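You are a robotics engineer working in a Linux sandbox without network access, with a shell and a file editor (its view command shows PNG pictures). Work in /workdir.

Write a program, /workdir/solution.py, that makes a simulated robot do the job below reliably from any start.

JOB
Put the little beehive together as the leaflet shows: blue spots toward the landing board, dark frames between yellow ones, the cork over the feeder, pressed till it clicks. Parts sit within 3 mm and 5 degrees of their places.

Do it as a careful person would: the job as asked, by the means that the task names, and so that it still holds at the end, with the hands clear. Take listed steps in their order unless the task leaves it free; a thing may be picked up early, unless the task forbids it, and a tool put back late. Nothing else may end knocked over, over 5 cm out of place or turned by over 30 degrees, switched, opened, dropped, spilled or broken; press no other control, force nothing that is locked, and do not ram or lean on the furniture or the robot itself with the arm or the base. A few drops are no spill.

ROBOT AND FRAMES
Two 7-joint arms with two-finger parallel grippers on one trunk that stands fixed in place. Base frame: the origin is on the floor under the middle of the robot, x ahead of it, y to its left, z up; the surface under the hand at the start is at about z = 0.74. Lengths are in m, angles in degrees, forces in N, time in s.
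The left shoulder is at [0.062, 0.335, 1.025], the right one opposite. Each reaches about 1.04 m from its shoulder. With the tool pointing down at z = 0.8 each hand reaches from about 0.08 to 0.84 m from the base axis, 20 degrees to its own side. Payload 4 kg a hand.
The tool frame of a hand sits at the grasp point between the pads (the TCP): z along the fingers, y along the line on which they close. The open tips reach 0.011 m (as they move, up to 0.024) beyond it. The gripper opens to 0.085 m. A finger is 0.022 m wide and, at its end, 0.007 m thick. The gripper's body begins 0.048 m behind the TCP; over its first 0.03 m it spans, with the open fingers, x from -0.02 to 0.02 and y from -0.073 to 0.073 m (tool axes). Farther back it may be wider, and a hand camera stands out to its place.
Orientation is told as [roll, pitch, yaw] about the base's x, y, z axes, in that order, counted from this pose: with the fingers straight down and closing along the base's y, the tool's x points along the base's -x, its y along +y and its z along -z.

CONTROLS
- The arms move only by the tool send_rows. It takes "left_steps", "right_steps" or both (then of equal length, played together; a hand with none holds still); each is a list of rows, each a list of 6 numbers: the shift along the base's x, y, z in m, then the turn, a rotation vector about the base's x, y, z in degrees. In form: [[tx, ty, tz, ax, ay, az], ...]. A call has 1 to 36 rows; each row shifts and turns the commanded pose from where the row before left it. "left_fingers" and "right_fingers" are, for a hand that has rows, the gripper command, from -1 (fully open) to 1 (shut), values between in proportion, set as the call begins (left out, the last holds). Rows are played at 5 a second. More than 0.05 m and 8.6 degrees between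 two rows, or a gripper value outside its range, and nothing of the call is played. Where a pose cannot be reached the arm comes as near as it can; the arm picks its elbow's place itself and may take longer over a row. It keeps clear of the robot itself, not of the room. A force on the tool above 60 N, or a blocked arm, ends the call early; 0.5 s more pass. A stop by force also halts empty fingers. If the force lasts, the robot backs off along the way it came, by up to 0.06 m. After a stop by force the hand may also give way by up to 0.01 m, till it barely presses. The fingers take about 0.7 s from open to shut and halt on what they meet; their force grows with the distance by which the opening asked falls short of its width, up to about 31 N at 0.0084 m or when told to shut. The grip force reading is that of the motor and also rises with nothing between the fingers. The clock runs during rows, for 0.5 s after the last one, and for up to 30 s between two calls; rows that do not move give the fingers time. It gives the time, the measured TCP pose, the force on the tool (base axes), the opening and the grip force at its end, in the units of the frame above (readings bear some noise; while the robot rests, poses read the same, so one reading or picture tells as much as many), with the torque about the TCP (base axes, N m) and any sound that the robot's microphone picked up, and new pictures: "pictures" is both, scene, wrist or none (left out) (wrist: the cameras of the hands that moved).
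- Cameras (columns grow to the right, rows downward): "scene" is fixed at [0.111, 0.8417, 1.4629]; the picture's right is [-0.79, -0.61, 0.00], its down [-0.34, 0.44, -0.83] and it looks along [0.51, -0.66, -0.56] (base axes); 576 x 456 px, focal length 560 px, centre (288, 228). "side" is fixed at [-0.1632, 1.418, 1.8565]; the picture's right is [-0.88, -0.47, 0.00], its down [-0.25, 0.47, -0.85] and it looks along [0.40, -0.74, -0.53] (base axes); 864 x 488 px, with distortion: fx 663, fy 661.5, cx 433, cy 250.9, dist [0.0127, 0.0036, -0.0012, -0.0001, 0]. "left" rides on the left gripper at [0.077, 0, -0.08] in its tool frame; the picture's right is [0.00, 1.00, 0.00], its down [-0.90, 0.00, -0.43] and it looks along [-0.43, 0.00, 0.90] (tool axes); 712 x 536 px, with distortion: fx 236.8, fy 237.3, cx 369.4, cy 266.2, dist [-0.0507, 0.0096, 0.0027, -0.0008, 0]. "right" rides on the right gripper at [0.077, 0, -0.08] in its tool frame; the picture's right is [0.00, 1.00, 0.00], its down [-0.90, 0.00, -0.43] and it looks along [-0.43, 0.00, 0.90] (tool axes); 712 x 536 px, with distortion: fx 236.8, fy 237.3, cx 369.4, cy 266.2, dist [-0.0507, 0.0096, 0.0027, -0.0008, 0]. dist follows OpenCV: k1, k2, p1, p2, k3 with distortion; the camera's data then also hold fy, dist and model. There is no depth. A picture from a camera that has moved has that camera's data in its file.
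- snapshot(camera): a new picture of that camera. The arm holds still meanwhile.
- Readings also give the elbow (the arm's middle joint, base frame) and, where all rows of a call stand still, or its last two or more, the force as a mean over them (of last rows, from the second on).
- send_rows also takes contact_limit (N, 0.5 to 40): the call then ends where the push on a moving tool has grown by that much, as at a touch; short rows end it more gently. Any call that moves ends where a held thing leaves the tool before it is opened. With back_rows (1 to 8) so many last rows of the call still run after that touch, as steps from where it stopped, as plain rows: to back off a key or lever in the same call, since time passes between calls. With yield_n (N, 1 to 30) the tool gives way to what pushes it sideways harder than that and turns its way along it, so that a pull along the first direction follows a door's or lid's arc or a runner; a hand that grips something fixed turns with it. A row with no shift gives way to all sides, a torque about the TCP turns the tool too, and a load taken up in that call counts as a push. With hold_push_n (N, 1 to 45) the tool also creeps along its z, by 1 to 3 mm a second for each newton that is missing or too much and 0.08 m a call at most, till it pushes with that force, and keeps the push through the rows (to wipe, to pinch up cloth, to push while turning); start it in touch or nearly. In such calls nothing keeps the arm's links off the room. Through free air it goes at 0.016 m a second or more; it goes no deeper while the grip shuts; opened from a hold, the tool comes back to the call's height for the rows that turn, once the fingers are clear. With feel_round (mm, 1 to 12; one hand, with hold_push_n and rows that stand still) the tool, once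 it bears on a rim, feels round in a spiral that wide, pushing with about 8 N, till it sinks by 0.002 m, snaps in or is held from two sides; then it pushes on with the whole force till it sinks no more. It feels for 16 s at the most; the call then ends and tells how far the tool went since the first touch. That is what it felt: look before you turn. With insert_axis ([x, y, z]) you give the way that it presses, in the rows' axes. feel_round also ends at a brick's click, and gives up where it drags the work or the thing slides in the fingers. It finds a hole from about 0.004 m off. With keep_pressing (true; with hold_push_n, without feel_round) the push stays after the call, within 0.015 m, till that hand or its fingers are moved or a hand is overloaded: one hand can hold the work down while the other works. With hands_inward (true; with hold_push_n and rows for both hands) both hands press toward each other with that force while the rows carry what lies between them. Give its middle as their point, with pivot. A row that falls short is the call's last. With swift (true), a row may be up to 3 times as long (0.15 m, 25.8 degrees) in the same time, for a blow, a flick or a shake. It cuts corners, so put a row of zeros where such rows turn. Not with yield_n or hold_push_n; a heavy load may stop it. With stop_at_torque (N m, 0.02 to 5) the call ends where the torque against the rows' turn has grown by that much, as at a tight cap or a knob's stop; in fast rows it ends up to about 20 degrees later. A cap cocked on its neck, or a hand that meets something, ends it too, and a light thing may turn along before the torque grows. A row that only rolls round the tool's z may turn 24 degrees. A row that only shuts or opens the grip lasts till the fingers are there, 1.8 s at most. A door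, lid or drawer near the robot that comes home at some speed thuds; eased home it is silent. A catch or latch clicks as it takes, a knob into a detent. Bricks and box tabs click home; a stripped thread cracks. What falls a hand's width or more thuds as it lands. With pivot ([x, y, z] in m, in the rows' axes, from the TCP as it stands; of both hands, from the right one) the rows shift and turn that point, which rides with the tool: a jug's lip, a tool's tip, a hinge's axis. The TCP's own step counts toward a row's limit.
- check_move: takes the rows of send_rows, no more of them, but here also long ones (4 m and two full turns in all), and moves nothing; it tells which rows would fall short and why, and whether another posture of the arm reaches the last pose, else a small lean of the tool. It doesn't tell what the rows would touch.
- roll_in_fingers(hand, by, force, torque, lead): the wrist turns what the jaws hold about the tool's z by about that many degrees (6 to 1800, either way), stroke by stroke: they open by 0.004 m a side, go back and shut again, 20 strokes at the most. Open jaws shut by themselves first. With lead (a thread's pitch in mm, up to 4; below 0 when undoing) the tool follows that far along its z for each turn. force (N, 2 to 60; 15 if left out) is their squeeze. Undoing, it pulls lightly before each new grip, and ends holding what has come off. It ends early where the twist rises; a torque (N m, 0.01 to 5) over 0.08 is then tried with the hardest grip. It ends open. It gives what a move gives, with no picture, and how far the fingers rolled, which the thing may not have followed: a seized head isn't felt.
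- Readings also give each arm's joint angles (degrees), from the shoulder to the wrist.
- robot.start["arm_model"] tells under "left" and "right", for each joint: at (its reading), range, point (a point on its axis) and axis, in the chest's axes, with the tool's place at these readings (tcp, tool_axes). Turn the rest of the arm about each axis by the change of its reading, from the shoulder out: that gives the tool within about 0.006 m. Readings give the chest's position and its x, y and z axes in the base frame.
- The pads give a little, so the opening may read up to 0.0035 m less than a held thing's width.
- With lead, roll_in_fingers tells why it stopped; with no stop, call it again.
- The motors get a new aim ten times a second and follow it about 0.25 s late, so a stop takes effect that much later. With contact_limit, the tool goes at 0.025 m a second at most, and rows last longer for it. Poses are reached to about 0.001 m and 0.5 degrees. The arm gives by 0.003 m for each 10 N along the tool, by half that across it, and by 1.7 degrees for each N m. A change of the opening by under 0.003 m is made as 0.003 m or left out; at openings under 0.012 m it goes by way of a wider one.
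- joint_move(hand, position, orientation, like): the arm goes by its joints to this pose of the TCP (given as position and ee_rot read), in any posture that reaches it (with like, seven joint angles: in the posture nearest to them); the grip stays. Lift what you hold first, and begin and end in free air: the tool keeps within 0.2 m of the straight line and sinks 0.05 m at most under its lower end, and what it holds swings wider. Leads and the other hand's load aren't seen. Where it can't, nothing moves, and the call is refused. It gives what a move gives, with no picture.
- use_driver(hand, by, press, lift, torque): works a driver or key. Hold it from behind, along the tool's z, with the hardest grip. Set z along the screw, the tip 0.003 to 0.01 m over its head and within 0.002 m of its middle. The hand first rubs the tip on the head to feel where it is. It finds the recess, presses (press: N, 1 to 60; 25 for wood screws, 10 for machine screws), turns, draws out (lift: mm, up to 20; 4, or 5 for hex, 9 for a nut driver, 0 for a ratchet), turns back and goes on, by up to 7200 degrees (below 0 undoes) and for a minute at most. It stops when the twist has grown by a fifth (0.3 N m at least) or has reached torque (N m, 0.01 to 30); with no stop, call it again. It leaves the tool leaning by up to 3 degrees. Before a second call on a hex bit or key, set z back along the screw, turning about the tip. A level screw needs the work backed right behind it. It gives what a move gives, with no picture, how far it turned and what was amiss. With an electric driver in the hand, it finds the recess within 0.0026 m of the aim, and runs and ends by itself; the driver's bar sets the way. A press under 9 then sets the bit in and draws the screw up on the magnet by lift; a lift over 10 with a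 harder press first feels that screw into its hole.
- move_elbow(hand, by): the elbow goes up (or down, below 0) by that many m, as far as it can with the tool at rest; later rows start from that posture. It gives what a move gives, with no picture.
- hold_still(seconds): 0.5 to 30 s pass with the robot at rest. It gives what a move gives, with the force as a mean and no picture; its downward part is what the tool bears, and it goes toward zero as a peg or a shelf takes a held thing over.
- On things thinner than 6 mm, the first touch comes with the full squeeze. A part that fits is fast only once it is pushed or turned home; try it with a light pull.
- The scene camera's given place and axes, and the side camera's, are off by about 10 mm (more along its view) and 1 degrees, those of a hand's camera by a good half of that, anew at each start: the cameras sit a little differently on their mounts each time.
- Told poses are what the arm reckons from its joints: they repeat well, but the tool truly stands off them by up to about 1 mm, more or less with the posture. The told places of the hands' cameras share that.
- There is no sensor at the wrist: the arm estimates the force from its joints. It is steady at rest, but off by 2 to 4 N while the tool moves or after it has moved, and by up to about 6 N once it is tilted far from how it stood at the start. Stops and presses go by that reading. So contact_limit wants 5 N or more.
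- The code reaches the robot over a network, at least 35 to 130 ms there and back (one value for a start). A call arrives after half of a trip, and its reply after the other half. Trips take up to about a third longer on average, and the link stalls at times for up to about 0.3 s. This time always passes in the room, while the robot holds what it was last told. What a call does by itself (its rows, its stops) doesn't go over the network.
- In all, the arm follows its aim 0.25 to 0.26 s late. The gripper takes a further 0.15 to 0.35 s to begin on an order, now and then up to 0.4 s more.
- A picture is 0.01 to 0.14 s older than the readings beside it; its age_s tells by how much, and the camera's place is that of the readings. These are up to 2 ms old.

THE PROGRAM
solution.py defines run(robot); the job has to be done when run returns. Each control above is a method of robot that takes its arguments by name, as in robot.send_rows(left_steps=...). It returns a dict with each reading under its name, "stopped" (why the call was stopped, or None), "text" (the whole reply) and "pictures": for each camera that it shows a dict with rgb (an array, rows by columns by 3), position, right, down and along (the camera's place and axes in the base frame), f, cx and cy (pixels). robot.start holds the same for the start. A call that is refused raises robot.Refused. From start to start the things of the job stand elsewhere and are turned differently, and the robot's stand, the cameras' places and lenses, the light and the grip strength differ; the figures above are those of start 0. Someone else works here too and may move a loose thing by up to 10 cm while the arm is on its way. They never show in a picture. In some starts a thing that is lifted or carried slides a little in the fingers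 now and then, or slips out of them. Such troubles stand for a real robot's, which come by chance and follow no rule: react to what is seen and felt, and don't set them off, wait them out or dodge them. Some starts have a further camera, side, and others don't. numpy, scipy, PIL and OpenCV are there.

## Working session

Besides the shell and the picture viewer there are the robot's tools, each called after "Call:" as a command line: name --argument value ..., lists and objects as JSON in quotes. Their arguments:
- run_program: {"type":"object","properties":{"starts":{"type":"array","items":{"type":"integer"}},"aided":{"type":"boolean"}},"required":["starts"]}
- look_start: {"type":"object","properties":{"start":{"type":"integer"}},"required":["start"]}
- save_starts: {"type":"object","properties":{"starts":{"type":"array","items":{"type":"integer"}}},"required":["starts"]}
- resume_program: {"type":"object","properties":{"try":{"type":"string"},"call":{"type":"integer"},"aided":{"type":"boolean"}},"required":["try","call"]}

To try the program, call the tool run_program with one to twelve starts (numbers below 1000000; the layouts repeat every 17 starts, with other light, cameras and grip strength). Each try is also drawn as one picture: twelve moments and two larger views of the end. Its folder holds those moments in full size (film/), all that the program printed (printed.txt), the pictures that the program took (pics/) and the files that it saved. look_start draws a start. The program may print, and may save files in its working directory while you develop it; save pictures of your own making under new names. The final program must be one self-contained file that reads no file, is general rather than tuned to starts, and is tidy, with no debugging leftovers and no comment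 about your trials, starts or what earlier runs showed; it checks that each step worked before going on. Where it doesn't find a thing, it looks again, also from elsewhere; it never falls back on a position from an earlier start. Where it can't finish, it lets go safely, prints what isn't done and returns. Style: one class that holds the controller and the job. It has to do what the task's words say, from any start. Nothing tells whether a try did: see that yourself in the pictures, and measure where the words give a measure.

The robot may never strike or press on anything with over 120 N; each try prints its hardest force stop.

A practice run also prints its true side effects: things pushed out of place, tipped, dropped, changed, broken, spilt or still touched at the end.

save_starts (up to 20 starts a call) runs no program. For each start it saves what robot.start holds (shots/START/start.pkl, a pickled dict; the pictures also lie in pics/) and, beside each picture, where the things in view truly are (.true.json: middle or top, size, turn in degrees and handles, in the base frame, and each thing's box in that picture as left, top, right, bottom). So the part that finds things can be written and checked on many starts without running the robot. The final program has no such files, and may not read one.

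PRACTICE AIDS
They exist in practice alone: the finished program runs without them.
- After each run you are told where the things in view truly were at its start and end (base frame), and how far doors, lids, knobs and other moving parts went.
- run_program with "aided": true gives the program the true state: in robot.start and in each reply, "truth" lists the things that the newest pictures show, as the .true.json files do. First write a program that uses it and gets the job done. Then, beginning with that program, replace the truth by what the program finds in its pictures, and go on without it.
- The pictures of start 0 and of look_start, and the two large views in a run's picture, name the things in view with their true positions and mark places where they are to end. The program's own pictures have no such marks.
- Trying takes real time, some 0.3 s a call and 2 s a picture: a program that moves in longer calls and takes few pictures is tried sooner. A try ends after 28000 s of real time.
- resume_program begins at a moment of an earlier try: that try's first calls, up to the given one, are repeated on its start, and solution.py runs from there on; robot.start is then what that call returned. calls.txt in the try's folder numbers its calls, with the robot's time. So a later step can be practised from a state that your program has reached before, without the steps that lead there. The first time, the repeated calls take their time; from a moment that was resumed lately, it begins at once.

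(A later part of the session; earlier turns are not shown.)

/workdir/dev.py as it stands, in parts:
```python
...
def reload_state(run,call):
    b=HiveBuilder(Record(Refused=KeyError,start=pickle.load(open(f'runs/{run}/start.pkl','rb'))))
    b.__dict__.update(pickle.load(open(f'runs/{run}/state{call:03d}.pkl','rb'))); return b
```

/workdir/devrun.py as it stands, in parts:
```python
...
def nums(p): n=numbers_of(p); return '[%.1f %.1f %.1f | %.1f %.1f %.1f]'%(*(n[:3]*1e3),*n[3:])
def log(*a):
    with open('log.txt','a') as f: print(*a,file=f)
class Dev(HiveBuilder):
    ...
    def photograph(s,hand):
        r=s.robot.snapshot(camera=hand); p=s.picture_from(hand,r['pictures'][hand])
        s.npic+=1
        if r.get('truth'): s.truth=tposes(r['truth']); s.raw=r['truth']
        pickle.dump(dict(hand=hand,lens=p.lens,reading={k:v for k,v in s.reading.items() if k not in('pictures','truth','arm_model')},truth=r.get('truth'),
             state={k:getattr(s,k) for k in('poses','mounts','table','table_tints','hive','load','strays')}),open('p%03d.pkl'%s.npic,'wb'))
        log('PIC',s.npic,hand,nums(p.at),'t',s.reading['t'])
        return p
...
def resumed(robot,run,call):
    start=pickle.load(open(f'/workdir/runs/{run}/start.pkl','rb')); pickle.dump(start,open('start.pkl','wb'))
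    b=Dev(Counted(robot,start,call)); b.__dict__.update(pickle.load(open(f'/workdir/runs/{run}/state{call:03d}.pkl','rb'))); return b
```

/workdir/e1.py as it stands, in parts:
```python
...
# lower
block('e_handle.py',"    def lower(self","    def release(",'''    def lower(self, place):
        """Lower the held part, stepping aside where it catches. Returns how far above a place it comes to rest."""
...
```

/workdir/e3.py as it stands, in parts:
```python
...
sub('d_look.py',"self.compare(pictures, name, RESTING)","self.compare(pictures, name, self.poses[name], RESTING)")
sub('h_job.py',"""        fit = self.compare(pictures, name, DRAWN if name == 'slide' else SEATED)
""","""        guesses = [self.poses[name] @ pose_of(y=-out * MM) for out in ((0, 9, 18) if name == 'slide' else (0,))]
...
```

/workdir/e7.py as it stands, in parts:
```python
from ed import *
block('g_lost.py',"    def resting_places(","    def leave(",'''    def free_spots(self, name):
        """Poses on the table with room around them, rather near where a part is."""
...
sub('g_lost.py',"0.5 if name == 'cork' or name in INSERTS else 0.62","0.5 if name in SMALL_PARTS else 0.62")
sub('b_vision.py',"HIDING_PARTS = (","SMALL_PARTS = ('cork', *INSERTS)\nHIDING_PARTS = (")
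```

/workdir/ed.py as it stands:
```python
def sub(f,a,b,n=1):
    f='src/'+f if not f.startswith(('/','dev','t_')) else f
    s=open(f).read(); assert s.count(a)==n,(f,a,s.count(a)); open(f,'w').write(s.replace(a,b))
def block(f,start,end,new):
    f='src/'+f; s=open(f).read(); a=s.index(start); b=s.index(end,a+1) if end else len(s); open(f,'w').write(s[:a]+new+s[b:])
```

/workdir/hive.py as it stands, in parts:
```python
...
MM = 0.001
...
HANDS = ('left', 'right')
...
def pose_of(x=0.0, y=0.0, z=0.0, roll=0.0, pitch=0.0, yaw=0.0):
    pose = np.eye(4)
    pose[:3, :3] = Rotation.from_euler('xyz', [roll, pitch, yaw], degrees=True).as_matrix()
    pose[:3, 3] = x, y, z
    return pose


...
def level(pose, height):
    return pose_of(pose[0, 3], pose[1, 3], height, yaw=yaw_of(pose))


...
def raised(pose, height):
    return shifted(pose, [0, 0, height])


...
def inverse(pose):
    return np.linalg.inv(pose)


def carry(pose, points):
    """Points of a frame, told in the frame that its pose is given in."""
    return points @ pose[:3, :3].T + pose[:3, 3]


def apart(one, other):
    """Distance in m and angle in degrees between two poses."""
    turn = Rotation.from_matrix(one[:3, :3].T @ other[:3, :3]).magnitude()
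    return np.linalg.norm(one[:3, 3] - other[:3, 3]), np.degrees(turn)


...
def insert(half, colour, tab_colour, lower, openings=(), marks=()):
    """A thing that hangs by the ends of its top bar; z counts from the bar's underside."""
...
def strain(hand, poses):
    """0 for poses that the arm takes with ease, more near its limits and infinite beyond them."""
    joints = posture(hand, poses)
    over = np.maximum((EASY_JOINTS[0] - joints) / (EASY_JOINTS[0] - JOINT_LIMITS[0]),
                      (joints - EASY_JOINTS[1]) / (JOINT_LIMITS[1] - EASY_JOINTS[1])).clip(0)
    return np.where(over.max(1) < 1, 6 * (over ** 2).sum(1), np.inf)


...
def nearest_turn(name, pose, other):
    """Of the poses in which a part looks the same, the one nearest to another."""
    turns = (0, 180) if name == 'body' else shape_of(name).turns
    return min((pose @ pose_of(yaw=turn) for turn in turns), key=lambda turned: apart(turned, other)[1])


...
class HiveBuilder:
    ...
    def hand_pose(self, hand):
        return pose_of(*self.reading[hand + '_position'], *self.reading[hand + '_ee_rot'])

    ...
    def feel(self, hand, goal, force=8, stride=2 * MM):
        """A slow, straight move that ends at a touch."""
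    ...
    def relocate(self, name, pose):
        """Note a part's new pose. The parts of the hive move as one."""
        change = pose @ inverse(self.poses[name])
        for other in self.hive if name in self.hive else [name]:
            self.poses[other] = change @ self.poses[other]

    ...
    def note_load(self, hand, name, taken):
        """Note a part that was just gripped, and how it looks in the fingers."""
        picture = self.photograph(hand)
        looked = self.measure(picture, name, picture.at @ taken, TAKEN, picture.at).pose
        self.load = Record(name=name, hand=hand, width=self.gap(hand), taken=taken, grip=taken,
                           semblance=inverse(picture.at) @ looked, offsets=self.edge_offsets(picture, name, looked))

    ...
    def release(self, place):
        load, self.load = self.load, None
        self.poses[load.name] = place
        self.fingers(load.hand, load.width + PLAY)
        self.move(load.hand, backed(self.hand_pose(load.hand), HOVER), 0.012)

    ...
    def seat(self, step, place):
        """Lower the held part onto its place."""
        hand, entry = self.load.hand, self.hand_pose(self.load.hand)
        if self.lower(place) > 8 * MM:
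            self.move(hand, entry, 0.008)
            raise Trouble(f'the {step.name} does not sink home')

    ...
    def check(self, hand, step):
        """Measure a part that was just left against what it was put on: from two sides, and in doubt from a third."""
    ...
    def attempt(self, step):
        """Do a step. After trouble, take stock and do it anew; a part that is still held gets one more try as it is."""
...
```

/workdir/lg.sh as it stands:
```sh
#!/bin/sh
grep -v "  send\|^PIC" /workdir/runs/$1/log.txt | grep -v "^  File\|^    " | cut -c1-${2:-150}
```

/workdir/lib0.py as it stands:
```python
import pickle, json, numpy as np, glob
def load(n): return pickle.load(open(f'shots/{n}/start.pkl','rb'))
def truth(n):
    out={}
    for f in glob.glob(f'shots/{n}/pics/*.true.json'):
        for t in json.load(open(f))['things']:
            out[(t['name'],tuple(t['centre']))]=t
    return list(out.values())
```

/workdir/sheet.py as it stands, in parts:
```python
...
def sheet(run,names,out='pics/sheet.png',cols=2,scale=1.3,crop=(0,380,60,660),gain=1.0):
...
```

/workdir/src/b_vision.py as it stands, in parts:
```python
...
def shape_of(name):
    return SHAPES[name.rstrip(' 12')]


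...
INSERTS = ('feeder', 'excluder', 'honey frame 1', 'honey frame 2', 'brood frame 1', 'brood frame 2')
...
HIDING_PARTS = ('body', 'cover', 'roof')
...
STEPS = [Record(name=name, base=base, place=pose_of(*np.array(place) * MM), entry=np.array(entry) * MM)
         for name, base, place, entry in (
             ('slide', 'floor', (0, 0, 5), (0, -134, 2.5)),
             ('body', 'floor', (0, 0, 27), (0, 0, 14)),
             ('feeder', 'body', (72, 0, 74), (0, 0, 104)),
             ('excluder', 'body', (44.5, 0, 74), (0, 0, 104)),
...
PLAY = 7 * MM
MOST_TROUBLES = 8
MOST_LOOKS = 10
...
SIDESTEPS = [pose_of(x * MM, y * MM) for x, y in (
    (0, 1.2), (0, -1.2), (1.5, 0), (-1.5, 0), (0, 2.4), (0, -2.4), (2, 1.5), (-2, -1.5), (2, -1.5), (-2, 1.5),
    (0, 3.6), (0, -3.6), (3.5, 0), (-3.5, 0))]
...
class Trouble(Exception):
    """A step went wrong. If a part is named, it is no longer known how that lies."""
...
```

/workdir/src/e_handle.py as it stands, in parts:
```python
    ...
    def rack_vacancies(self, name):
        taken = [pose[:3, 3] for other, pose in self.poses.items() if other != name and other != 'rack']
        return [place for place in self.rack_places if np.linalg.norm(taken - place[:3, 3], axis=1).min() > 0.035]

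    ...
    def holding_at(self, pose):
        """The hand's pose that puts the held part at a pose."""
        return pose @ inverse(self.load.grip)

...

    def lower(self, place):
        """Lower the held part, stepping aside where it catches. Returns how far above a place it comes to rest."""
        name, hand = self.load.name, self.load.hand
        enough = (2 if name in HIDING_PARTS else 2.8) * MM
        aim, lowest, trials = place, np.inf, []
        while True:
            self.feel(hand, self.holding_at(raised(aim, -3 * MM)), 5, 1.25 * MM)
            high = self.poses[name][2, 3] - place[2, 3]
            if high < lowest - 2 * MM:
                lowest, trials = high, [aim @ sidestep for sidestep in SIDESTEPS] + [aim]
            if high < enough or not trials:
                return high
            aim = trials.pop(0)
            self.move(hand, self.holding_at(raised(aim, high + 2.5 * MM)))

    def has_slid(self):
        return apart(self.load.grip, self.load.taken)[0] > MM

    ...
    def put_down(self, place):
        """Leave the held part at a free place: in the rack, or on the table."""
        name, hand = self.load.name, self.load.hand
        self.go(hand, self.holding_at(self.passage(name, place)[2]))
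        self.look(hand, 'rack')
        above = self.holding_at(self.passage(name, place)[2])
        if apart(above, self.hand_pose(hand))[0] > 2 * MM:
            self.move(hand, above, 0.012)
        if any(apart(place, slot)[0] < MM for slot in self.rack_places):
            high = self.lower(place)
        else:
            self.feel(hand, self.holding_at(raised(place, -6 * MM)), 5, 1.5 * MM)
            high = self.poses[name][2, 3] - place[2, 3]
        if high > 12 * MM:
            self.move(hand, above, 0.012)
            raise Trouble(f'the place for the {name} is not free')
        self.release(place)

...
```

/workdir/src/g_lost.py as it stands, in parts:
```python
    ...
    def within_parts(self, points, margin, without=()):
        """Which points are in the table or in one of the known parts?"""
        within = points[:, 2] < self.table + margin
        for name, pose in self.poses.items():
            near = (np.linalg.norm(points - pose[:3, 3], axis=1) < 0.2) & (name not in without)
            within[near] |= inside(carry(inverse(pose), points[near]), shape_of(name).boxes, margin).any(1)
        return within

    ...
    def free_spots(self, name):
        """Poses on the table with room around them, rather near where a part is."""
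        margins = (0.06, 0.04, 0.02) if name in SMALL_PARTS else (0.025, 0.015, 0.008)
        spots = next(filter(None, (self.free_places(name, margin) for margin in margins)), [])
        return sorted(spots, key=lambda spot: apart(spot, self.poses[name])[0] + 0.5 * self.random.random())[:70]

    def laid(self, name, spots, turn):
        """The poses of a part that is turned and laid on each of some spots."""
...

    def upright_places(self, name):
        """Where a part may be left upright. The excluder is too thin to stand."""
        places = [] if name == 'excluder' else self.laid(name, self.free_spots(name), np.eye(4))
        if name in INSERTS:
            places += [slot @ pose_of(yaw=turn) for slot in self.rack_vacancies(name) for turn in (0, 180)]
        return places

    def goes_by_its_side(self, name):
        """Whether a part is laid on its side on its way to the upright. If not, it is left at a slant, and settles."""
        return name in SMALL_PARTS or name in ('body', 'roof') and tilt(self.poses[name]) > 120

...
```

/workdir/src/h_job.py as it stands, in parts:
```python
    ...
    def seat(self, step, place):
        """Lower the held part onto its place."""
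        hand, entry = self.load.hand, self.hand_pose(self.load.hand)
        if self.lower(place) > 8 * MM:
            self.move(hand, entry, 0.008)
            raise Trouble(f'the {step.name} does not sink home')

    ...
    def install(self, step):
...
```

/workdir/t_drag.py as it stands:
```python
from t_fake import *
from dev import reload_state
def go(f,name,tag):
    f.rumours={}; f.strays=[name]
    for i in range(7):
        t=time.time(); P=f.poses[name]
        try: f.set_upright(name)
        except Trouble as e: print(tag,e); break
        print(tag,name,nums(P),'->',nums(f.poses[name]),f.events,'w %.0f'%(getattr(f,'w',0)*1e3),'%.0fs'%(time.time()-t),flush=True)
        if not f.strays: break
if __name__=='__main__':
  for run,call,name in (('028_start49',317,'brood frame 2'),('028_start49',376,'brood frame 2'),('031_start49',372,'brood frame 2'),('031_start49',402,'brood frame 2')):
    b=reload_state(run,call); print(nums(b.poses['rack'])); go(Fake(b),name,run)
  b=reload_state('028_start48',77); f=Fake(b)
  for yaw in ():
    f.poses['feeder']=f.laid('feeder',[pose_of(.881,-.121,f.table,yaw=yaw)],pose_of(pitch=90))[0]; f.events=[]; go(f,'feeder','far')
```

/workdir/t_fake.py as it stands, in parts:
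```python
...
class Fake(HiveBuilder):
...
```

Call:
resume_program --try "036_start60" --call 94 --aided true

```text
start 60: the program ran to its end; ended at 337 s after 53 calls; force stops 0; side effects: none; picture: runs/040_start60/film.png
truly, at the start (base frame, m): hive floor middle [0.62, 0.201, 0.756], turned -83.0 degrees; floor slide middle [0.395, 0.185, 0.752], turned -3.0 degrees; hive body middle [0.362, 0.449, 0.791], turned -88.0 degrees; honey frame middle [0.37, 0.033, 0.793], turned -90.0 degrees; brood frame middle [0.37, -0.052, 0.793], turned -90.0 degrees; brood frame middle [0.37, -0.177, 0.793], turned -90.0 degrees; honey frame middle [0.37, -0.135, 0.793], turned -90.0 degrees; queen excluder middle [0.37, -0.093, 0.794], turned -90.0 degrees; hive feeder middle [0.37, -0.009, 0.794], turned -90.0 degrees; inner cover middle [0.562, -0.08, 0.755], turned -94.0 degrees; hive roof middle [0.558, 0.591, 0.778], turned -96.0 degrees; feed cork middle [0.504, -0.262, 0.752], turned 15.0 degrees
truly, at the end (base frame, m): hive floor middle [0.624, 0.226, 0.756], turned -83.0 degrees; floor slide middle [0.602, 0.204, 0.757], turned -83.0 degrees; hive body middle [0.627, 0.207, 0.818], turned -83.0 degrees; honey frame middle [0.37, 0.033, 0.793], turned -90.0 degrees; brood frame middle [0.37, -0.052, 0.793], turned -90.0 degrees; brood frame middle [0.37, -0.177, 0.793], turned -90.0 degrees; honey frame middle [0.37, -0.135, 0.793], turned -90.0 degrees; queen excluder middle [0.369, 0.328, 0.744], turned -135.0 degrees; hive feeder middle [0.637, 0.136, 0.819], turned -83.0 degrees; inner cover middle [0.562, -0.08, 0.755], turned -94.0 degrees; hive roof middle [0.558, 0.591, 0.778], turned -96.0 degrees; feed cork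 middle [0.504, -0.262, 0.752], turned 15.0 degrees; leaflet middle [0.829, 0.448, 0.873], turned -92.0 degrees; copper boiler middle [0.41, -0.84, 0.775], turned -90.0 degrees; copper column middle [0.55, -0.785, 0.765], turned -90.0 degrees
```

```bash
cd /workdir; ./lg.sh 040_start60 170 | tail -50
```

```text
  look excluder False g 0.69 s 0.94 chg [0.0 0.0 0.0 | 0.0 0.0 0.0] err [-1.5 -0.5 -0.2 | 0.0 0.0 0.4]
  look excluder True g 0.88 s 0.94 chg [1.6 2.0 0.0 | 0.0 0.0 -0.6] err [0.1 1.4 -0.2 | 0.0 0.0 -0.1]
== lift excluder left cost 0.0 w 8 [0.0 0.0 33.9 | 0.0 0.0 90.0] lean 0
== put_down [420.0 300.0 805.8 | 0.0 0.0 150.0]
  look rack False g 0.00 s 0.00 chg [0.0 0.0 0.0 | 0.0 0.0 -0.0] 
  held excluder chg [-0.0 0.0 0.0 | -0.0 0.0 0.0] err [0.3 2.0 1.3 | -0.2 -0.1 -0.2]
RESULT 0 0 (0, [0.42, 0.301, 0.784]) [420.0 300.0 805.8 | 0.0 0.0 150.0]
  look excluder True g 0.76 s 0.94 chg [1.2 -0.1 0.0 | 0.0 0.0 0.4] err [0.7 0.8 -0.2 | 0.0 0.0 0.4]
== lift excluder left cost 0.0 w 8 [0.0 0.0 33.9 | 0.0 0.0 90.0] lean 0
== put_down [420.0 380.0 805.8 | 0.0 0.0 75.0]
  look rack False g 0.00 s 0.00 chg [0.0 0.0 0.0 | 0.0 0.0 -0.0] 
  held excluder chg [-0.0 0.0 0.0 | 0.0 0.0 -0.0] err [-1.0 0.7 0.2 | -0.1 0.0 0.1]
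RESULT 0 0 (0, [0.422, 0.381, 0.784]) [420.0 380.0 805.8 | 0.0 0.0 75.0]
  look excluder False g 0.61 s 0.94 chg [0.0 -0.0 0.0 | 0.0 0.0 0.0] err [-1.5 1.7 -0.2 | 0.0 0.0 0.0]
  look excluder False g 0.62 s 0.94 chg [0.0 -0.0 0.0 | 0.0 0.0 0.0] err [-1.5 1.7 -0.2 | 0.0 0.0 0.0]
  look excluder True g 0.84 s 0.88 chg [0.4 -1.0 0.0 | 0.0 0.0 0.2] err [-1.1 0.7 -0.2 | 0.0 0.0 0.2]
  look excluder True g 0.68 s 0.94 chg [-0.5 0.5 0.0 | 0.0 0.0 0.2] err [-1.6 1.1 -0.2 | 0.0 0.0 0.4]
== lift excluder left cost 0.0 w 8 [0.0 0.0 33.9 | 0.0 0.0 90.0] lean 0
== put_down [400.0 360.0 805.8 | 4.0 0.0 45.0]
  look rack False g 0.00 s 0.00 chg [0.0 0.0 0.0 | 0.0 0.0 -0.0] 
  held excluder chg [0.0 0.0 0.0 | -0.0 0.0 0.0] err [-1.0 -1.7 3.4 | 4.0 -0.1 -0.1]
RESULT 4 0 (87, [0.369, 0.328, 0.744]) [400.0 360.0 805.8 | 0.0 0.0 45.0]
```

```bash
cd /workdir; python - <<'E'
from ed import *
block('e_handle.py',"    def lower(self, place):","    def has_slid(self):",'''    def thread(self, place):
        """Bring the held excluder's lower edge between the rails. It only just fits, so it goes in turned."""
        hand, entry, within = self.load.hand, self.poses['excluder'], raised(place, 52 * MM)
        for aside, turn in product((0, -20 * MM, 20 * MM), (30, -30, 18, -18)):
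            turned = within @ pose_of(aside, yaw=turn)
            way = [self.holding_at(pose) for pose in (level(turned, entry[2, 3]), turned)]
            blocked = self.within_parts(carry(turned, shape_of('excluder').shell), 3 * MM, ['excluder'])
            if not blocked.any() and np.isfinite(strain(hand, way)).all():
                self.move(hand, way[0], 0.012)
                self.feel(hand, way[1], 5)
                if apart(self.hand_pose(hand), way[1])[0] > 4 * MM:
                    self.move(hand, way[0], 0.012)
                self.move(hand, self.holding_at(level(place, self.poses['excluder'][2, 3])), 0.01)
                return

    def lower(self, place):
        """Lower the held part, stepping aside where it catches. Returns how far above a place it comes to rest."""
        name, hand = self.load.name, self.load.hand
        if name == 'excluder':
            self.thread(place)
        enough = (2 if name in HIDING_PARTS else 2.8) * MM
        aim, lowest, trials = place, np.inf, []
        for trials_left in range(len(SIDESTEPS) + 6, -1, -1):
            self.feel(hand, self.holding_at(raised(aim, -3 * MM)), 5, 1.25 * MM)
            high = self.poses[name][2, 3] - place[2, 3]
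            if high < lowest - 2 * MM:
                lowest, trials = high, [aim @ sidestep for sidestep in SIDESTEPS] + [aim]
            if high < enough or not trials or not trials_left:
                return high
            aim = trials.pop(0)
            self.move(hand, self.holding_at(raised(aim, high + 2.5 * MM)))

''')
sub('e_handle.py',"if high > 12 * MM:","if high > 16 * MM:")
block('g_lost.py',"    def upright_places(self, name):","    def goes_by_its_side",'''    def upright_places(self, name):
        """Where a part may be left upright. The rack takes a fresh grip, and is the place for the thin excluder."""
        places = self.laid(name, self.free_spots(name), np.eye(4))
        if name not in INSERTS or self.load:
            return places
        slots = [slot @ pose_of(yaw=turn) for slot in self.rack_vacancies(name) for turn in (0, 180)]
        return slots if name == 'excluder' else slots + places

''')
sub('h_job.py',"raise Trouble(f'the {step.name} does not sink home')","raise Trouble(f'the {step.name} does not sink home', step.name)")
sub('b_vision.py',"MOST_TROUBLES = 8","MOST_TROUBLES = 12")
E
./build.sh; python - <<'E'
import sys; sys.path.insert(0,'/workdir')
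from t_drag import *
b=reload_state('036_start60',94); f=Fake(b)
mv=f.move
def move(h,g,*a): print('  move',nums(inverse(f.poses['body'])@g@f.load.grip) if f.load else ''); mv(h,g,*a)
f.move=move
f.install(STEPS[3])
E
```

```text
  move 
  move [256.4 -294.0 49.0 | 0.0 0.0 172.9]
  move [256.4 -294.0 129.0 | 0.0 0.0 172.9]
  move [44.5 0.0 178.0 | 0.0 0.0 180.0]
  move [24.5 0.0 178.0 | 0.0 0.0 -150.0]
  move [44.5 0.0 126.0 | 0.0 0.0 180.0]
  move 
```

```bash
cd /workdir; cat > solution.py <<'E'
import sys; sys.path.insert(0,'/workdir')
from devrun import *
def run(robot):
    try:
        b=resumed(robot,'036_start60',94); name='excluder'
        b.reading=robot.hold_still(seconds=.5); b.aims={h:b.hand_pose(h) for h in HANDS}
        b.photograph('left'); b.relocate('body',b.truth['body']@pose_of(0,float(open('/workdir/err.txt').read())*MM))
        g=pose_of(0,0,-.0377,yaw=90)
        b.load=Record(name=name,hand='left',width=.0081,taken=g,grip=g); b.poses[name]=b.hand_pose('left')@g
        place=nearest_turn(name,b.poses['body']@STEPS[3].place,b.poses[name])
        b.move('left',b.holding_at(raised(place,.104)))
        b.seat(STEPS[3],place); b.photograph('left'); log([t for t in b.raw if 'excl' in t['name']])
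        b.release(place); b.check('left',STEPS[3])
    except BaseException: log(traceback.format_exc())
E
echo -3 > err.txt
```

```text
(no output)
```

Call:
resume_program --try "035_start60" --call 138 --aided true

```text
start 60: the program ran to its end; ended at 426 s after 59 calls; force stops 0; side effects: none; picture: runs/041_start60/film.png
truly, at the start (base frame, m): hive floor middle [0.62, 0.201, 0.756], turned -83.0 degrees; floor slide middle [0.395, 0.185, 0.752], turned -3.0 degrees; hive body middle [0.362, 0.449, 0.791], turned -88.0 degrees; honey frame middle [0.37, 0.033, 0.793], turned -90.0 degrees; brood frame middle [0.37, -0.052, 0.793], turned -90.0 degrees; brood frame middle [0.37, -0.177, 0.793], turned -90.0 degrees; honey frame middle [0.37, -0.135, 0.793], turned -90.0 degrees; queen excluder middle [0.37, -0.093, 0.794], turned -90.0 degrees; hive feeder middle [0.37, -0.009, 0.794], turned -90.0 degrees; inner cover middle [0.562, -0.08, 0.755], turned -94.0 degrees; hive roof middle [0.558, 0.591, 0.778], turned -96.0 degrees; feed cork middle [0.504, -0.262, 0.752], turned 15.0 degrees
truly, at the end (base frame, m): hive floor middle [0.625, 0.226, 0.756], turned -82.0 degrees; floor slide middle [0.604, 0.204, 0.757], turned -82.0 degrees; hive body middle [0.627, 0.208, 0.818], turned -82.0 degrees; honey frame middle [0.37, 0.033, 0.793], turned -90.0 degrees; brood frame middle [0.37, -0.052, 0.793], turned -90.0 degrees; brood frame middle [0.37, -0.177, 0.793], turned -90.0 degrees; honey frame middle [0.37, -0.135, 0.793], turned -90.0 degrees; queen excluder middle [0.634, 0.163, 0.819], turned -82.0 degrees; hive feeder middle [0.637, 0.137, 0.819], turned -82.0 degrees; inner cover middle [0.562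, -0.08, 0.755], turned -94.0 degrees; hive roof middle [0.558, 0.591, 0.778], turned -96.0 degrees; feed cork middle [0.504, -0.262, 0.752], turned 15.0 degrees; copper boiler middle [0.41, -0.84, 0.775], turned -90.0 degrees; copper column middle [0.55, -0.785, 0.765], turned -90.0 degrees
```

```bash
cd /workdir; grep -v ^PIC runs/041_start60/log.txt | cut -c1-190 | tail -40; echo 3.5 > err.txt
```

```text
  send l 9 None {'contact_limit': 5} [633.2 161.7 881.9 | -0.2 0.1 -171.8] F [1.3, -3.0, 2.4] g 0.0081 J [14, 47, -5, 66, 4, 67, -27] stopped in row 6 (left hand): the force on the tool chan
  send l 7 None {'contact_limit': 5} [633.1 161.9 881.9 | -0.1 0.1 -171.9] F [0.8, -2.4, 2.3] g 0.0081 J [14, 47, -5, 66, 4, 67, -27] stopped in row 5 (left hand): the force on the tool chan
  send l 2 None  [634.7 161.8 883.1 | -0.2 0.0 -171.9] F [-1.4, -1.4, -0.4] g 0.0081 J [14, 47, -5, 65, 4, 68, -27]  
  send l 7 None {'contact_limit': 5} [634.4 161.7 881.7 | -0.1 0.1 -171.9] F [-1.1, -1.5, 2.1] g 0.0081 J [14, 47, -5, 65, 4, 68, -27] stopped in row 5 (left hand): the force on the tool cha
  send l 2 None  [632.2 161.6 884.2 | 0.0 -0.2 -172.4] F [2.5, -1.1, 0.4] g 0.0081 J [14, 47, -6, 65, 4, 68, -26]  
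  send l 8 None {'contact_limit': 5} [632.1 161.1 881.9 | 0.0 -0.2 -172.4] F [1.6, -0.5, 0.3] g 0.0081 J [14, 47, -5, 66, 4, 68, -27] stopped in row 7 (left hand): the force on the tool chan
  send l 7 None {'contact_limit': 5} [632.0 161.2 881.8 | 0.0 -0.1 -171.9] F [0.7, -1.2, -0.8] g 0.0081 J [14, 47, -5, 66, 4, 67, -27] stopped in row 6 (left hand): the force on the tool cha
  send l 2 None  [634.4 160.4 883.9 | 0.1 0.2 -172.1] F [0.5, -1.4, 0.1] g 0.0081 J [14, 47, -5, 65, 4, 68, -27]  
  send l 8 None {'contact_limit': 5} [634.4 160.3 881.7 | 0.2 0.2 -172.0] F [0.4, -2.0, 0.8] g 0.0081 J [14, 47, -5, 66, 4, 67, -27] stopped in row 6 (left hand): the force on the tool chang
  send l 6 None {'contact_limit': 5} [634.5 160.0 881.6 | -0.3 0.1 -172.0] F [0.9, -1.5, 0.3] g 0.0081 J [14, 47, -5, 65, 4, 68, -27] stopped in row 5 (left hand): the force on the tool chan
  send l 2 None  [632.1 162.8 883.6 | 0.5 -0.2 -172.2] F [4.2, -2.9, -0.8] g 0.0081 J [13, 47, -6, 66, 4, 67, -26]  
  send l 8 None {'contact_limit': 5} [631.9 162.4 881.6 | 0.2 0.1 -172.0] F [2.0, -3.0, 0.9] g 0.0081 J [14, 47, -5, 66, 4, 67, -27] stopped in row 6 (left hand): the force on the tool chang
  send l 6 None {'contact_limit': 5} [632.0 162.3 881.6 | 0.2 -0.1 -171.9] F [2.1, -2.4, 1.1] g 0.0081 J [14, 47, -5, 66, 4, 67, -27] stopped in row 5 (left hand): the force on the tool chan
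  send l 2 None  [632.1 161.1 884.2 | -0.5 -0.2 -172.0] F [2.1, 2.1, -1.3] g 0.0081 J [14, 47, -5, 65, 4, 68, -27]  
  send l 8 None {'contact_limit': 5} [632.2 161.2 881.5 | -0.3 -0.1 -172.0] F [0.4, 1.3, 0.8] g 0.0081 J [14, 47, -5, 66, 4, 68, -27] stopped in row 5 (left hand): the force on the tool chan
  send l 6 None {'contact_limit': 5} [632.1 161.4 881.5 | 0.2 0.0 -172.0] F [0.7, 0.5, 0.7] g 0.0081 J [14, 47, -5, 66, 4, 67, -27] stopped in row 5 (left hand): the force on the tool change
  send l 2 None  [633.7 162.9 883.5 | 0.3 -0.1 -172.1] F [-1.6, -3.1, -0.2] g 0.0081 J [14, 47, -5, 65, 4, 68, -26]  
  send l 8 None {'contact_limit': 5} [634.1 162.9 881.7 | 0.2 0.0 -172.1] F [-1.1, -2.1, 0.8] g 0.0081 J [14, 47, -5, 66, 4, 67, -26] stopped in row 7 (left hand): the force on the tool chan
  send l 6 None {'contact_limit': 5} [634.2 162.6 881.7 | 0.0 0.0 -171.9] F [-1.4, -1.4, 0.8] g 0.0081 J [14, 47, -5, 65, 4, 68, -27] stopped in row 4 (left hand): the force on the tool chan
  send l 2 None  [635.1 162.6 883.1 | -0.2 -0.2 -171.9] F [-2.9, -2.2, -2.0] g 0.0081 J [14, 48, -5, 65, 4, 68, -27]  
  send l 8 None {'contact_limit': 5} [635.4 162.7 881.7 | -0.2 0.0 -171.8] F [-0.7, -1.6, -0.4] g 0.0081 J [14, 48, -5, 65, 4, 68, -27] stopped in row 6 (left hand): the force on the tool ch
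  send l 2 None  [631.0 162.1 884.2 | -0.2 0.5 -171.9] F [3.3, 1.1, -1.4] g 0.0081 J [14, 46, -5, 66, 4, 67, -27]  
  send l 8 None {'contact_limit': 5} [631.2 161.7 881.8 | -0.2 0.1 -171.8] F [2.7, -0.6, 0.2] g 0.0081 J [14, 47, -5, 66, 4, 67, -27] stopped in row 6 (left hand): the force on the tool chan
  send l 7 None {'contact_limit': 5} [631.2 161.4 881.8 | -0.1 0.1 -172.4] F [1.6, -0.3, 0.2] g 0.0081 J [14, 47, -5, 66, 4, 67, -27] stopped in row 6 (left hand): the force on the tool chan
  send l 2 None  [633.0 159.7 884.0 | 0.1 -0.4 -171.9] F [-1.3, 2.2, -2.0] g 0.0081 J [14, 47, -5, 65, 4, 68, -27]  
  send l 8 None {'contact_limit': 5} [632.2 159.4 881.9 | 0.3 -0.3 -172.0] F [0.1, -0.5, -0.1] g 0.0081 J [14, 47, -5, 66, 4, 68, -27] stopped in row 5 (left hand): the force on the tool cha
  send l 7 None {'contact_limit': 5} [632.7 159.3 881.7 | 0.0 0.0 -172.0] F [1.4, 0.2, 0.9] g 0.0081 J [14, 47, -5, 66, 4, 68, -27] stopped in row 4 (left hand): the force on the tool change
  send l 2 None  [632.6 163.0 884.0 | 0.3 0.0 -172.1] F [-0.8, -3.8, -0.1] g 0.0081 J [14, 47, -5, 66, 4, 67, -26]  
  send l 8 None {'contact_limit': 5} [632.5 163.1 881.5 | 0.3 -0.1 -172.1] F [0.5, -2.3, 1.7] g 0.0081 J [14, 47, -5, 66, 4, 67, -26] stopped in row 5 (left hand): the force on the tool chan
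  send l 6 None {'contact_limit': 5} [632.5 163.1 881.5 | 0.0 0.1 -172.2] F [1.5, -2.5, 1.0] g 0.0081 J [14, 47, -5, 66, 4, 67, -26] stopped in row 5 (left hand): the force on the tool chang
  send l 2 None  [633.6 162.5 883.7 | -0.5 -0.1 -171.6] F [0.3, -1.1, 0.1] g 0.0081 J [14, 47, -4, 65, 4, 68, -27]  
  send l 8 None {'contact_limit': 5} [633.4 162.6 881.5 | -0.4 0.1 -171.7] F [0.8, -1.7, 1.2] g 0.0081 J [14, 47, -4, 66, 4, 68, -27] stopped in row 6 (left hand): the force on the tool chan
  send l 6 None {'contact_limit': 5} [633.4 162.7 881.5 | 0.1 0.1 -171.7] F [1.0, -1.5, 0.6] g 0.0081 J [14, 47, -5, 66, 4, 67, -27] stopped in row 5 (left hand): the force on the tool chang
  LOWER high 2.8
[{'name': 'queen excluder', 'centre': [0.634, 0.163, 0.819], 'size': [0.01, 0.114, 0.088], 'yaw': -82.0, 'tilt': 0, 'foot_top_z': [0.775, 0.863]}]
  send l 3 0.015099999999999999  [633.4 162.7 881.5 | 0.1 0.1 -172.2] F [1.2, -1.0, -0.2] g 0.0152 J [14, 47, -5, 66, 4, 67, -26]  
  send l 5 None  [633.3 162.5 916.6 | 0.1 0.1 -172.2] F [0.6, -1.6, -0.6] g 0.0152 J [14, 45, -5, 63, 4, 72, -26]  
  send l 4 None  [585.1 162.1 956.8 | 0.1 0.2 -172.2] F [0.0, -0.9, 0.0] g 0.0152 J [15, 37, -5, 71, 3, 72, -28]  
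  send l 5 None  [585.5 66.6 956.0 | 0.0 0.1 -172.2] F [1.1, 0.7, -0.5] g 0.0152 J [24, 42, -5, 61, 4, 77, -36]  
  CHECK excluder True g 0.74 s 0.91 off 1.8 0.3 allowed 3 err [0.4 -1.0 -0.7 | 0.8 -0.2 -0.3]
```

Call:
resume_program --try "035_start60" --call 138 --aided true

```text
start 60: the program ran to its end; ended at 352 s after 12 calls; force stops 0; side effects: none; picture: runs/042_start60/film.png
truly, at the start (base frame, m): hive floor middle [0.62, 0.201, 0.756], turned -83.0 degrees; floor slide middle [0.395, 0.185, 0.752], turned -3.0 degrees; hive body middle [0.362, 0.449, 0.791], turned -88.0 degrees; honey frame middle [0.37, 0.033, 0.793], turned -90.0 degrees; brood frame middle [0.37, -0.052, 0.793], turned -90.0 degrees; brood frame middle [0.37, -0.177, 0.793], turned -90.0 degrees; honey frame middle [0.37, -0.135, 0.793], turned -90.0 degrees; queen excluder middle [0.37, -0.093, 0.794], turned -90.0 degrees; hive feeder middle [0.37, -0.009, 0.794], turned -90.0 degrees; inner cover middle [0.562, -0.08, 0.755], turned -94.0 degrees; hive roof middle [0.558, 0.591, 0.778], turned -96.0 degrees; feed cork middle [0.504, -0.262, 0.752], turned 15.0 degrees
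truly, at the end (base frame, m): hive floor middle [0.629, 0.225, 0.756], turned -81.0 degrees; floor slide middle [0.608, 0.202, 0.757], turned -81.0 degrees; hive body middle [0.633, 0.206, 0.818], turned -81.0 degrees; honey frame middle [0.37, 0.033, 0.793], turned -90.0 degrees; brood frame middle [0.37, -0.052, 0.793], turned -90.0 degrees; brood frame middle [0.37, -0.177, 0.793], turned -90.0 degrees; honey frame middle [0.37, -0.135, 0.793], turned -90.0 degrees; queen excluder middle [0.639, 0.163, 0.826], turned -84.0 degrees; hive feeder middle [0.643, 0.135, 0.819], turned -81.0 degrees; inner cover middle [0.562, -0.08, 0.755], turned -94.0 degrees; hive roof middle [0.558, 0.591, 0.778], turned -96.0 degrees; feed cork middle [0.504, -0.262, 0.752], turned 15.0 degrees; leaflet middle [0.829, 0.448, 0.873], turned -92.0 degrees; copper boiler middle [0.41, -0.84, 0.775], turned -90.0 degrees; copper column middle [0.55, -0.785, 0.765], turned -90.0 degrees
```

```bash
cd /workdir; grep -v ^PIC runs/042_start60/log.txt | cut -c1-150 | (head -12; echo; tail -8); cat > solution.py <<'E'
import sys; sys.path.insert(0,'/workdir')
from devrun import *
def run(robot):
    try:
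        b=resumed(robot,'036_start60',94); name='excluder'
        b.reading=robot.hold_still(seconds=.5); b.aims={h:b.hand_pose(h) for h in HANDS}
        p=b.photograph('left'); b.relocate('body',b.truth['body']); log([t for t in b.raw if 'excl' in t['name']])
        g=pose_of(0,0,-.0377,yaw=90)
        b.note_load('left',name,g); b.poses[name]=b.hand_pose('left')@g; b.strays=[name]
        b.attempt(STEPS[3])
    except BaseException: log(traceback.format_exc())
E
```

```text
  send l 2 None  [639.2 162.3 982.4 | 0.1 -0.1 -172.0] F [-0.4, -1.3, 0.8] g 0.0081 J [14, 44, -4, 53, 3, 83, -26]  
  send l 16 None  [635.9 181.3 982.2 | -0.2 -0.1 -142.5] F [1.3, -1.2, 0.0] g 0.0081 J [15, 42, 2, 55, -1, 82, -51]  
  send l 27 None {'contact_limit': 5} [635.2 180.7 930.2 | -0.2 -0.1 -142.0] F [0.0, 0.0, 1.1] g 0.0081 J [15, 44, 1, 62, 0, 74, -52]  
  send l 19 None  [638.6 161.0 929.6 | 0.1 -0.1 -171.9] F [0.1, -0.8, 0.1] g 0.0081 J [13, 46, -6, 60, 4, 75, -27]  
  send l 45 None {'contact_limit': 5} [638.0 159.4 910.9 | 0.2 0.1 -171.9] F [0.7, -1.3, 1.1] g 0.0081 J [14, 46, -6, 62, 4, 72, -27] stopped in row 1
  send l 30 None {'contact_limit': 5} [638.0 159.6 910.7 | -0.4 -0.1 -171.9] F [0.0, -0.9, -0.5] g 0.0081 J [14, 47, -6, 61, 5, 73, -27] stopped in ro
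  send l 2 None  [640.0 161.9 912.4 | 0.2 -0.4 -172.5] F [-1.7, -2.9, -0.6] g 0.0081 J [13, 47, -6, 61, 4, 73, -26]  
  send l 31 None {'contact_limit': 5} [639.9 161.8 910.8 | 0.2 -0.1 -172.4] F [-3.8, -2.5, 1.1] g 0.0081 J [13, 47, -6, 61, 4, 73, -26] stopped in row
  send l 30 None {'contact_limit': 5} [640.2 161.9 910.2 | 0.1 0.3 -171.9] F [-0.2, -1.6, 0.2] g 0.0081 J [14, 46, -6, 62, 4, 72, -27] stopped in row 
  send l 2 None  [638.9 162.3 912.0 | -0.3 -0.2 -171.9] F [0.1, -1.0, -0.3] g 0.0 J [14, 47, -6, 61, 4, 73, -27] stopped in row 2 (left hand): the hel
Traceback (most recent call last):
  File "solution.py", line 12, in run
```

Call:
resume_program --try "035_start60" --call 272 --aided true

```text
start 60: the program ran to its end; ended at 643 s after 53 calls; force stops 0; side effects: none; picture: runs/043_start60/film.png
truly, at the start (base frame, m): hive floor middle [0.62, 0.201, 0.756], turned -83.0 degrees; floor slide middle [0.395, 0.185, 0.752], turned -3.0 degrees; hive body middle [0.362, 0.449, 0.791], turned -88.0 degrees; honey frame middle [0.37, 0.033, 0.793], turned -90.0 degrees; brood frame middle [0.37, -0.052, 0.793], turned -90.0 degrees; brood frame middle [0.37, -0.177, 0.793], turned -90.0 degrees; honey frame middle [0.37, -0.135, 0.793], turned -90.0 degrees; queen excluder middle [0.37, -0.093, 0.794], turned -90.0 degrees; hive feeder middle [0.37, -0.009, 0.794], turned -90.0 degrees; inner cover middle [0.562, -0.08, 0.755], turned -94.0 degrees; hive roof middle [0.558, 0.591, 0.778], turned -96.0 degrees; feed cork middle [0.504, -0.262, 0.752], turned 15.0 degrees
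truly, at the end (base frame, m): hive floor middle [0.619, 0.22, 0.756], turned -86.0 degrees; floor slide middle [0.596, 0.199, 0.757], turned -86.0 degrees; hive body middle [0.619, 0.202, 0.818], turned -86.0 degrees; honey frame middle [0.37, 0.033, 0.793], turned -90.0 degrees; brood frame middle [0.37, -0.052, 0.793], turned -90.0 degrees; brood frame middle [0.37, -0.177, 0.793], turned -90.0 degrees; honey frame middle [0.37, -0.135, 0.793], turned -90.0 degrees; queen excluder middle [0.42, 0.225, 0.795], turned -2.0 degrees; hive feeder middle [0.625, 0.13, 0.819], turned -86.0 degrees; inner cover middle [0.562, -0.08, 0.755], turned -94.0 degrees; hive roof middle [0.558, 0.591, 0.778], turned -96.0 degrees; feed cork middle [0.504, -0.262, 0.752], turned 15.0 degrees; copper boiler middle [0.41, -0.84, 0.775], turned -90.0 degrees; copper column middle [0.55, -0.785, 0.765], turned -90.0 degrees
the excluder left the fingers
```

```bash
cd /workdir; ./lg.sh 043_start60 190
```

```text
[{'name': 'queen excluder', 'centre': [0.622, 0.16, 0.93], 'size': [0.01, 0.114, 0.088], 'yaw': -82.0, 'tilt': 19, 'foot_top_z': [0.869, 0.99]}]
=== PUT BACK  (call 96)
== put_down [440.0 200.0 805.8 | 0.0 0.0 -15.0]
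!!! TROUBLE Trouble('the excluder left the fingers')
=== SETTLE ['excluder']  (call 98)
  RING first 33 [0.4397 0.1999 0.87  ] 1.0949999991166541 0.055 8
  RING first 41 [0.54  0.176 0.87 ] 1.0949999991166541 0.055 8
  RING first 49 [ 0.364  -0.032   0.8378] 1.0627838003742645 0.055 8
Traceback (most recent call last):
KeyboardInterrupt: cap
```

```bash
cd /workdir; cat > sh3.py <<'E'
import cv2,numpy as np,sys,pickle
run=sys.argv[1]; ims=[]
for n in sys.argv[2:]:
    d=pickle.load(open(f'runs/{run}/p{int(n):03d}.pkl','rb')); im=d['lens']['rgb'][0:400,120:620,::-1].copy(); im=cv2.resize(im,None,fx=1.1,fy=1.1,interpolation=cv2.INTER_CUBIC)
    cv2.putText(im,n,(5,20),0,0.7,(0,255,255),2); ims.append(im)
while len(ims)%3: ims.append(ims[0]*0)
cv2.imwrite('pics/sheet.png',np.vstack([np.hstack(ims[i:i+3]) for i in range(0,len(ims),3)]))
E
python sh3.py 043_start60 33 35 36 37 39 40; python -c "
import pickle
d=pickle.load(open('runs/043_start60/p036.pkl','rb')); print([t for t in d['truth'] if 'excl' in t['name']])"; grep -A3 "put_down" runs/043_start60/log.txt | cut -c1-200; sed -n 34,60p dev.py; cat t_comb.py
```

```text
[{'name': 'queen excluder', 'centre': [0.42, 0.225, 0.795], 'size': [0.01, 0.114, 0.088], 'yaw': -2.0, 'tilt': 84, 'foot_top_z': [0.733, 0.856]}]
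== put_down [440.0 200.0 805.8 | 0.0 0.0 -15.0]
  send l 25 None  [439.9 199.7 920.6 | -0.2 0.1 -105.0] F [-1.5, -0.4, 0.2] g 0.0 J [27, 21, 11, 106, -5, 54, -89] stopped in row 21 (left hand): the held thing left the tool; the commanded pose is no
!!! TROUBLE Trouble('the excluder left the fingers')
  send l 7 None  [439.9 199.7 971.1 | -0.1 0.1 -105.1] F [-0.5, 0.5, -1.1] g 0.0 J [28, 17, 11, 101, -4, 62, -90]  
    cv2.imwrite(name,np.vstack([np.hstack(ims[i:i+cols]) for i in range(0,len(ims),cols)]))
def reload_pic(run,i):
    b=HiveBuilder(Record(Refused=KeyError,start=pickle.load(open(f'runs/{run}/start.pkl','rb'))))
    d=pickle.load(open(f'runs/{run}/p{i:03d}.pkl','rb')); b.reading=d['reading']; b.__dict__.update(d['state'])
    return b,b.picture_from(d['hand'],d['lens']),(tposes(d['truth']) if d['truth'] else None)
def ortho(p,pose,us,vs,fn,gamma=.6):
    U,V=np.meshgrid(us,vs); pts=carry(pose,np.stack([np.broadcast_to(c,U.shape).ravel() for c in fn(U,V)],1)*MM)
    px=project(p,pts)[0].reshape(*U.shape,2).astype(np.float32)
    im=cv2.remap(p.lens['rgb'],px[...,0],px[...,1],cv2.INTER_CUBIC)
    return np.ascontiguousarray((255*(im[...,::-1]/255.)**gamma).astype(np.uint8))
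def reload_state(run,call):
    b=HiveBuilder(Record(Refused=KeyError,start=pickle.load(open(f'runs/{run}/start.pkl','rb'))))
    b.__dict__.update(pickle.load(open(f'runs/{run}/state{call:03d}.pkl','rb'))); return b
from t_st import *
from devrun import nums
import re,sys,glob
def cases(pat):
    for f in sorted(glob.glob(f'runs/{pat}/log.txt')):
        run=f.split('/')[1]; name=None; out=[]
        for l in open(f):
            m=re.match(r"=== SETTLE \['([^']+)'",l) or re.match(r"### DROP\w* (.+?) [\d.]+",l)
            if m: name=m.group(1); fresh=True
            m=re.match(r'  RING first (\d+) \[(.*?)\] \S+ \S+ (\d+)',l)
            if m and m.group(3)=='8' and name and fresh: out.append([run,name,int(m.group(1)),np.array(m.group(2).split(),float),None]); fresh=False
            elif m and m.group(3)=='4' and out and out[-1][2]+8==int(m.group(1)): out[-1][4]=int(m.group(1))
        seen=set()
        for c in out:
            key=(c[1],*np.round(c[3][:2]/.06))
            if key not in seen: seen.add(key); yield c
def comb(run,name,k,spot,k2):
    b,pics,T=load_ring(run,k); W=pickle.load(open(f'runs/{run}/world.pkl','rb')); b.bare_table=W['bare_table']
    close=load_ring(run,k2,4)[1] if k2 else pics[1::2]
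    seq=[pics]; b.ring=lambda *a: seq.pop() if seq else close
    last=b.poses.pop(name,None); last=pose_of(*spot[:2],1.0) if last is None else last
    ts=[t for t in T if NM.get(t['name'])==name.rstrip(' 12')]
    def note(name,fit):
        c=carry(fit.pose,shape_of(name).middle); t=min(ts,key=lambda t:np.linalg.norm(t['centre']-c)) if ts else None
        print('  ',run,k,name,'met %.2f s %.2f'%(fit.met,fit.seen),'tilt %.0f'%tilt(fit.pose),t and 'true %d err %s'%(t['tilt'],((c-t['centre'])*1e3).round(1)),'%.0fs'%(time.time()-t0),flush=True)
    b.note_fit=note; t0=time.time()
    P=b.comb(name,spot,last)
    if P is None: print('  ',run,k,name,'NOT FOUND')
    return b,P
if __name__=='__main__':
    for c in cases(sys.argv[1]): comb(*c)
```

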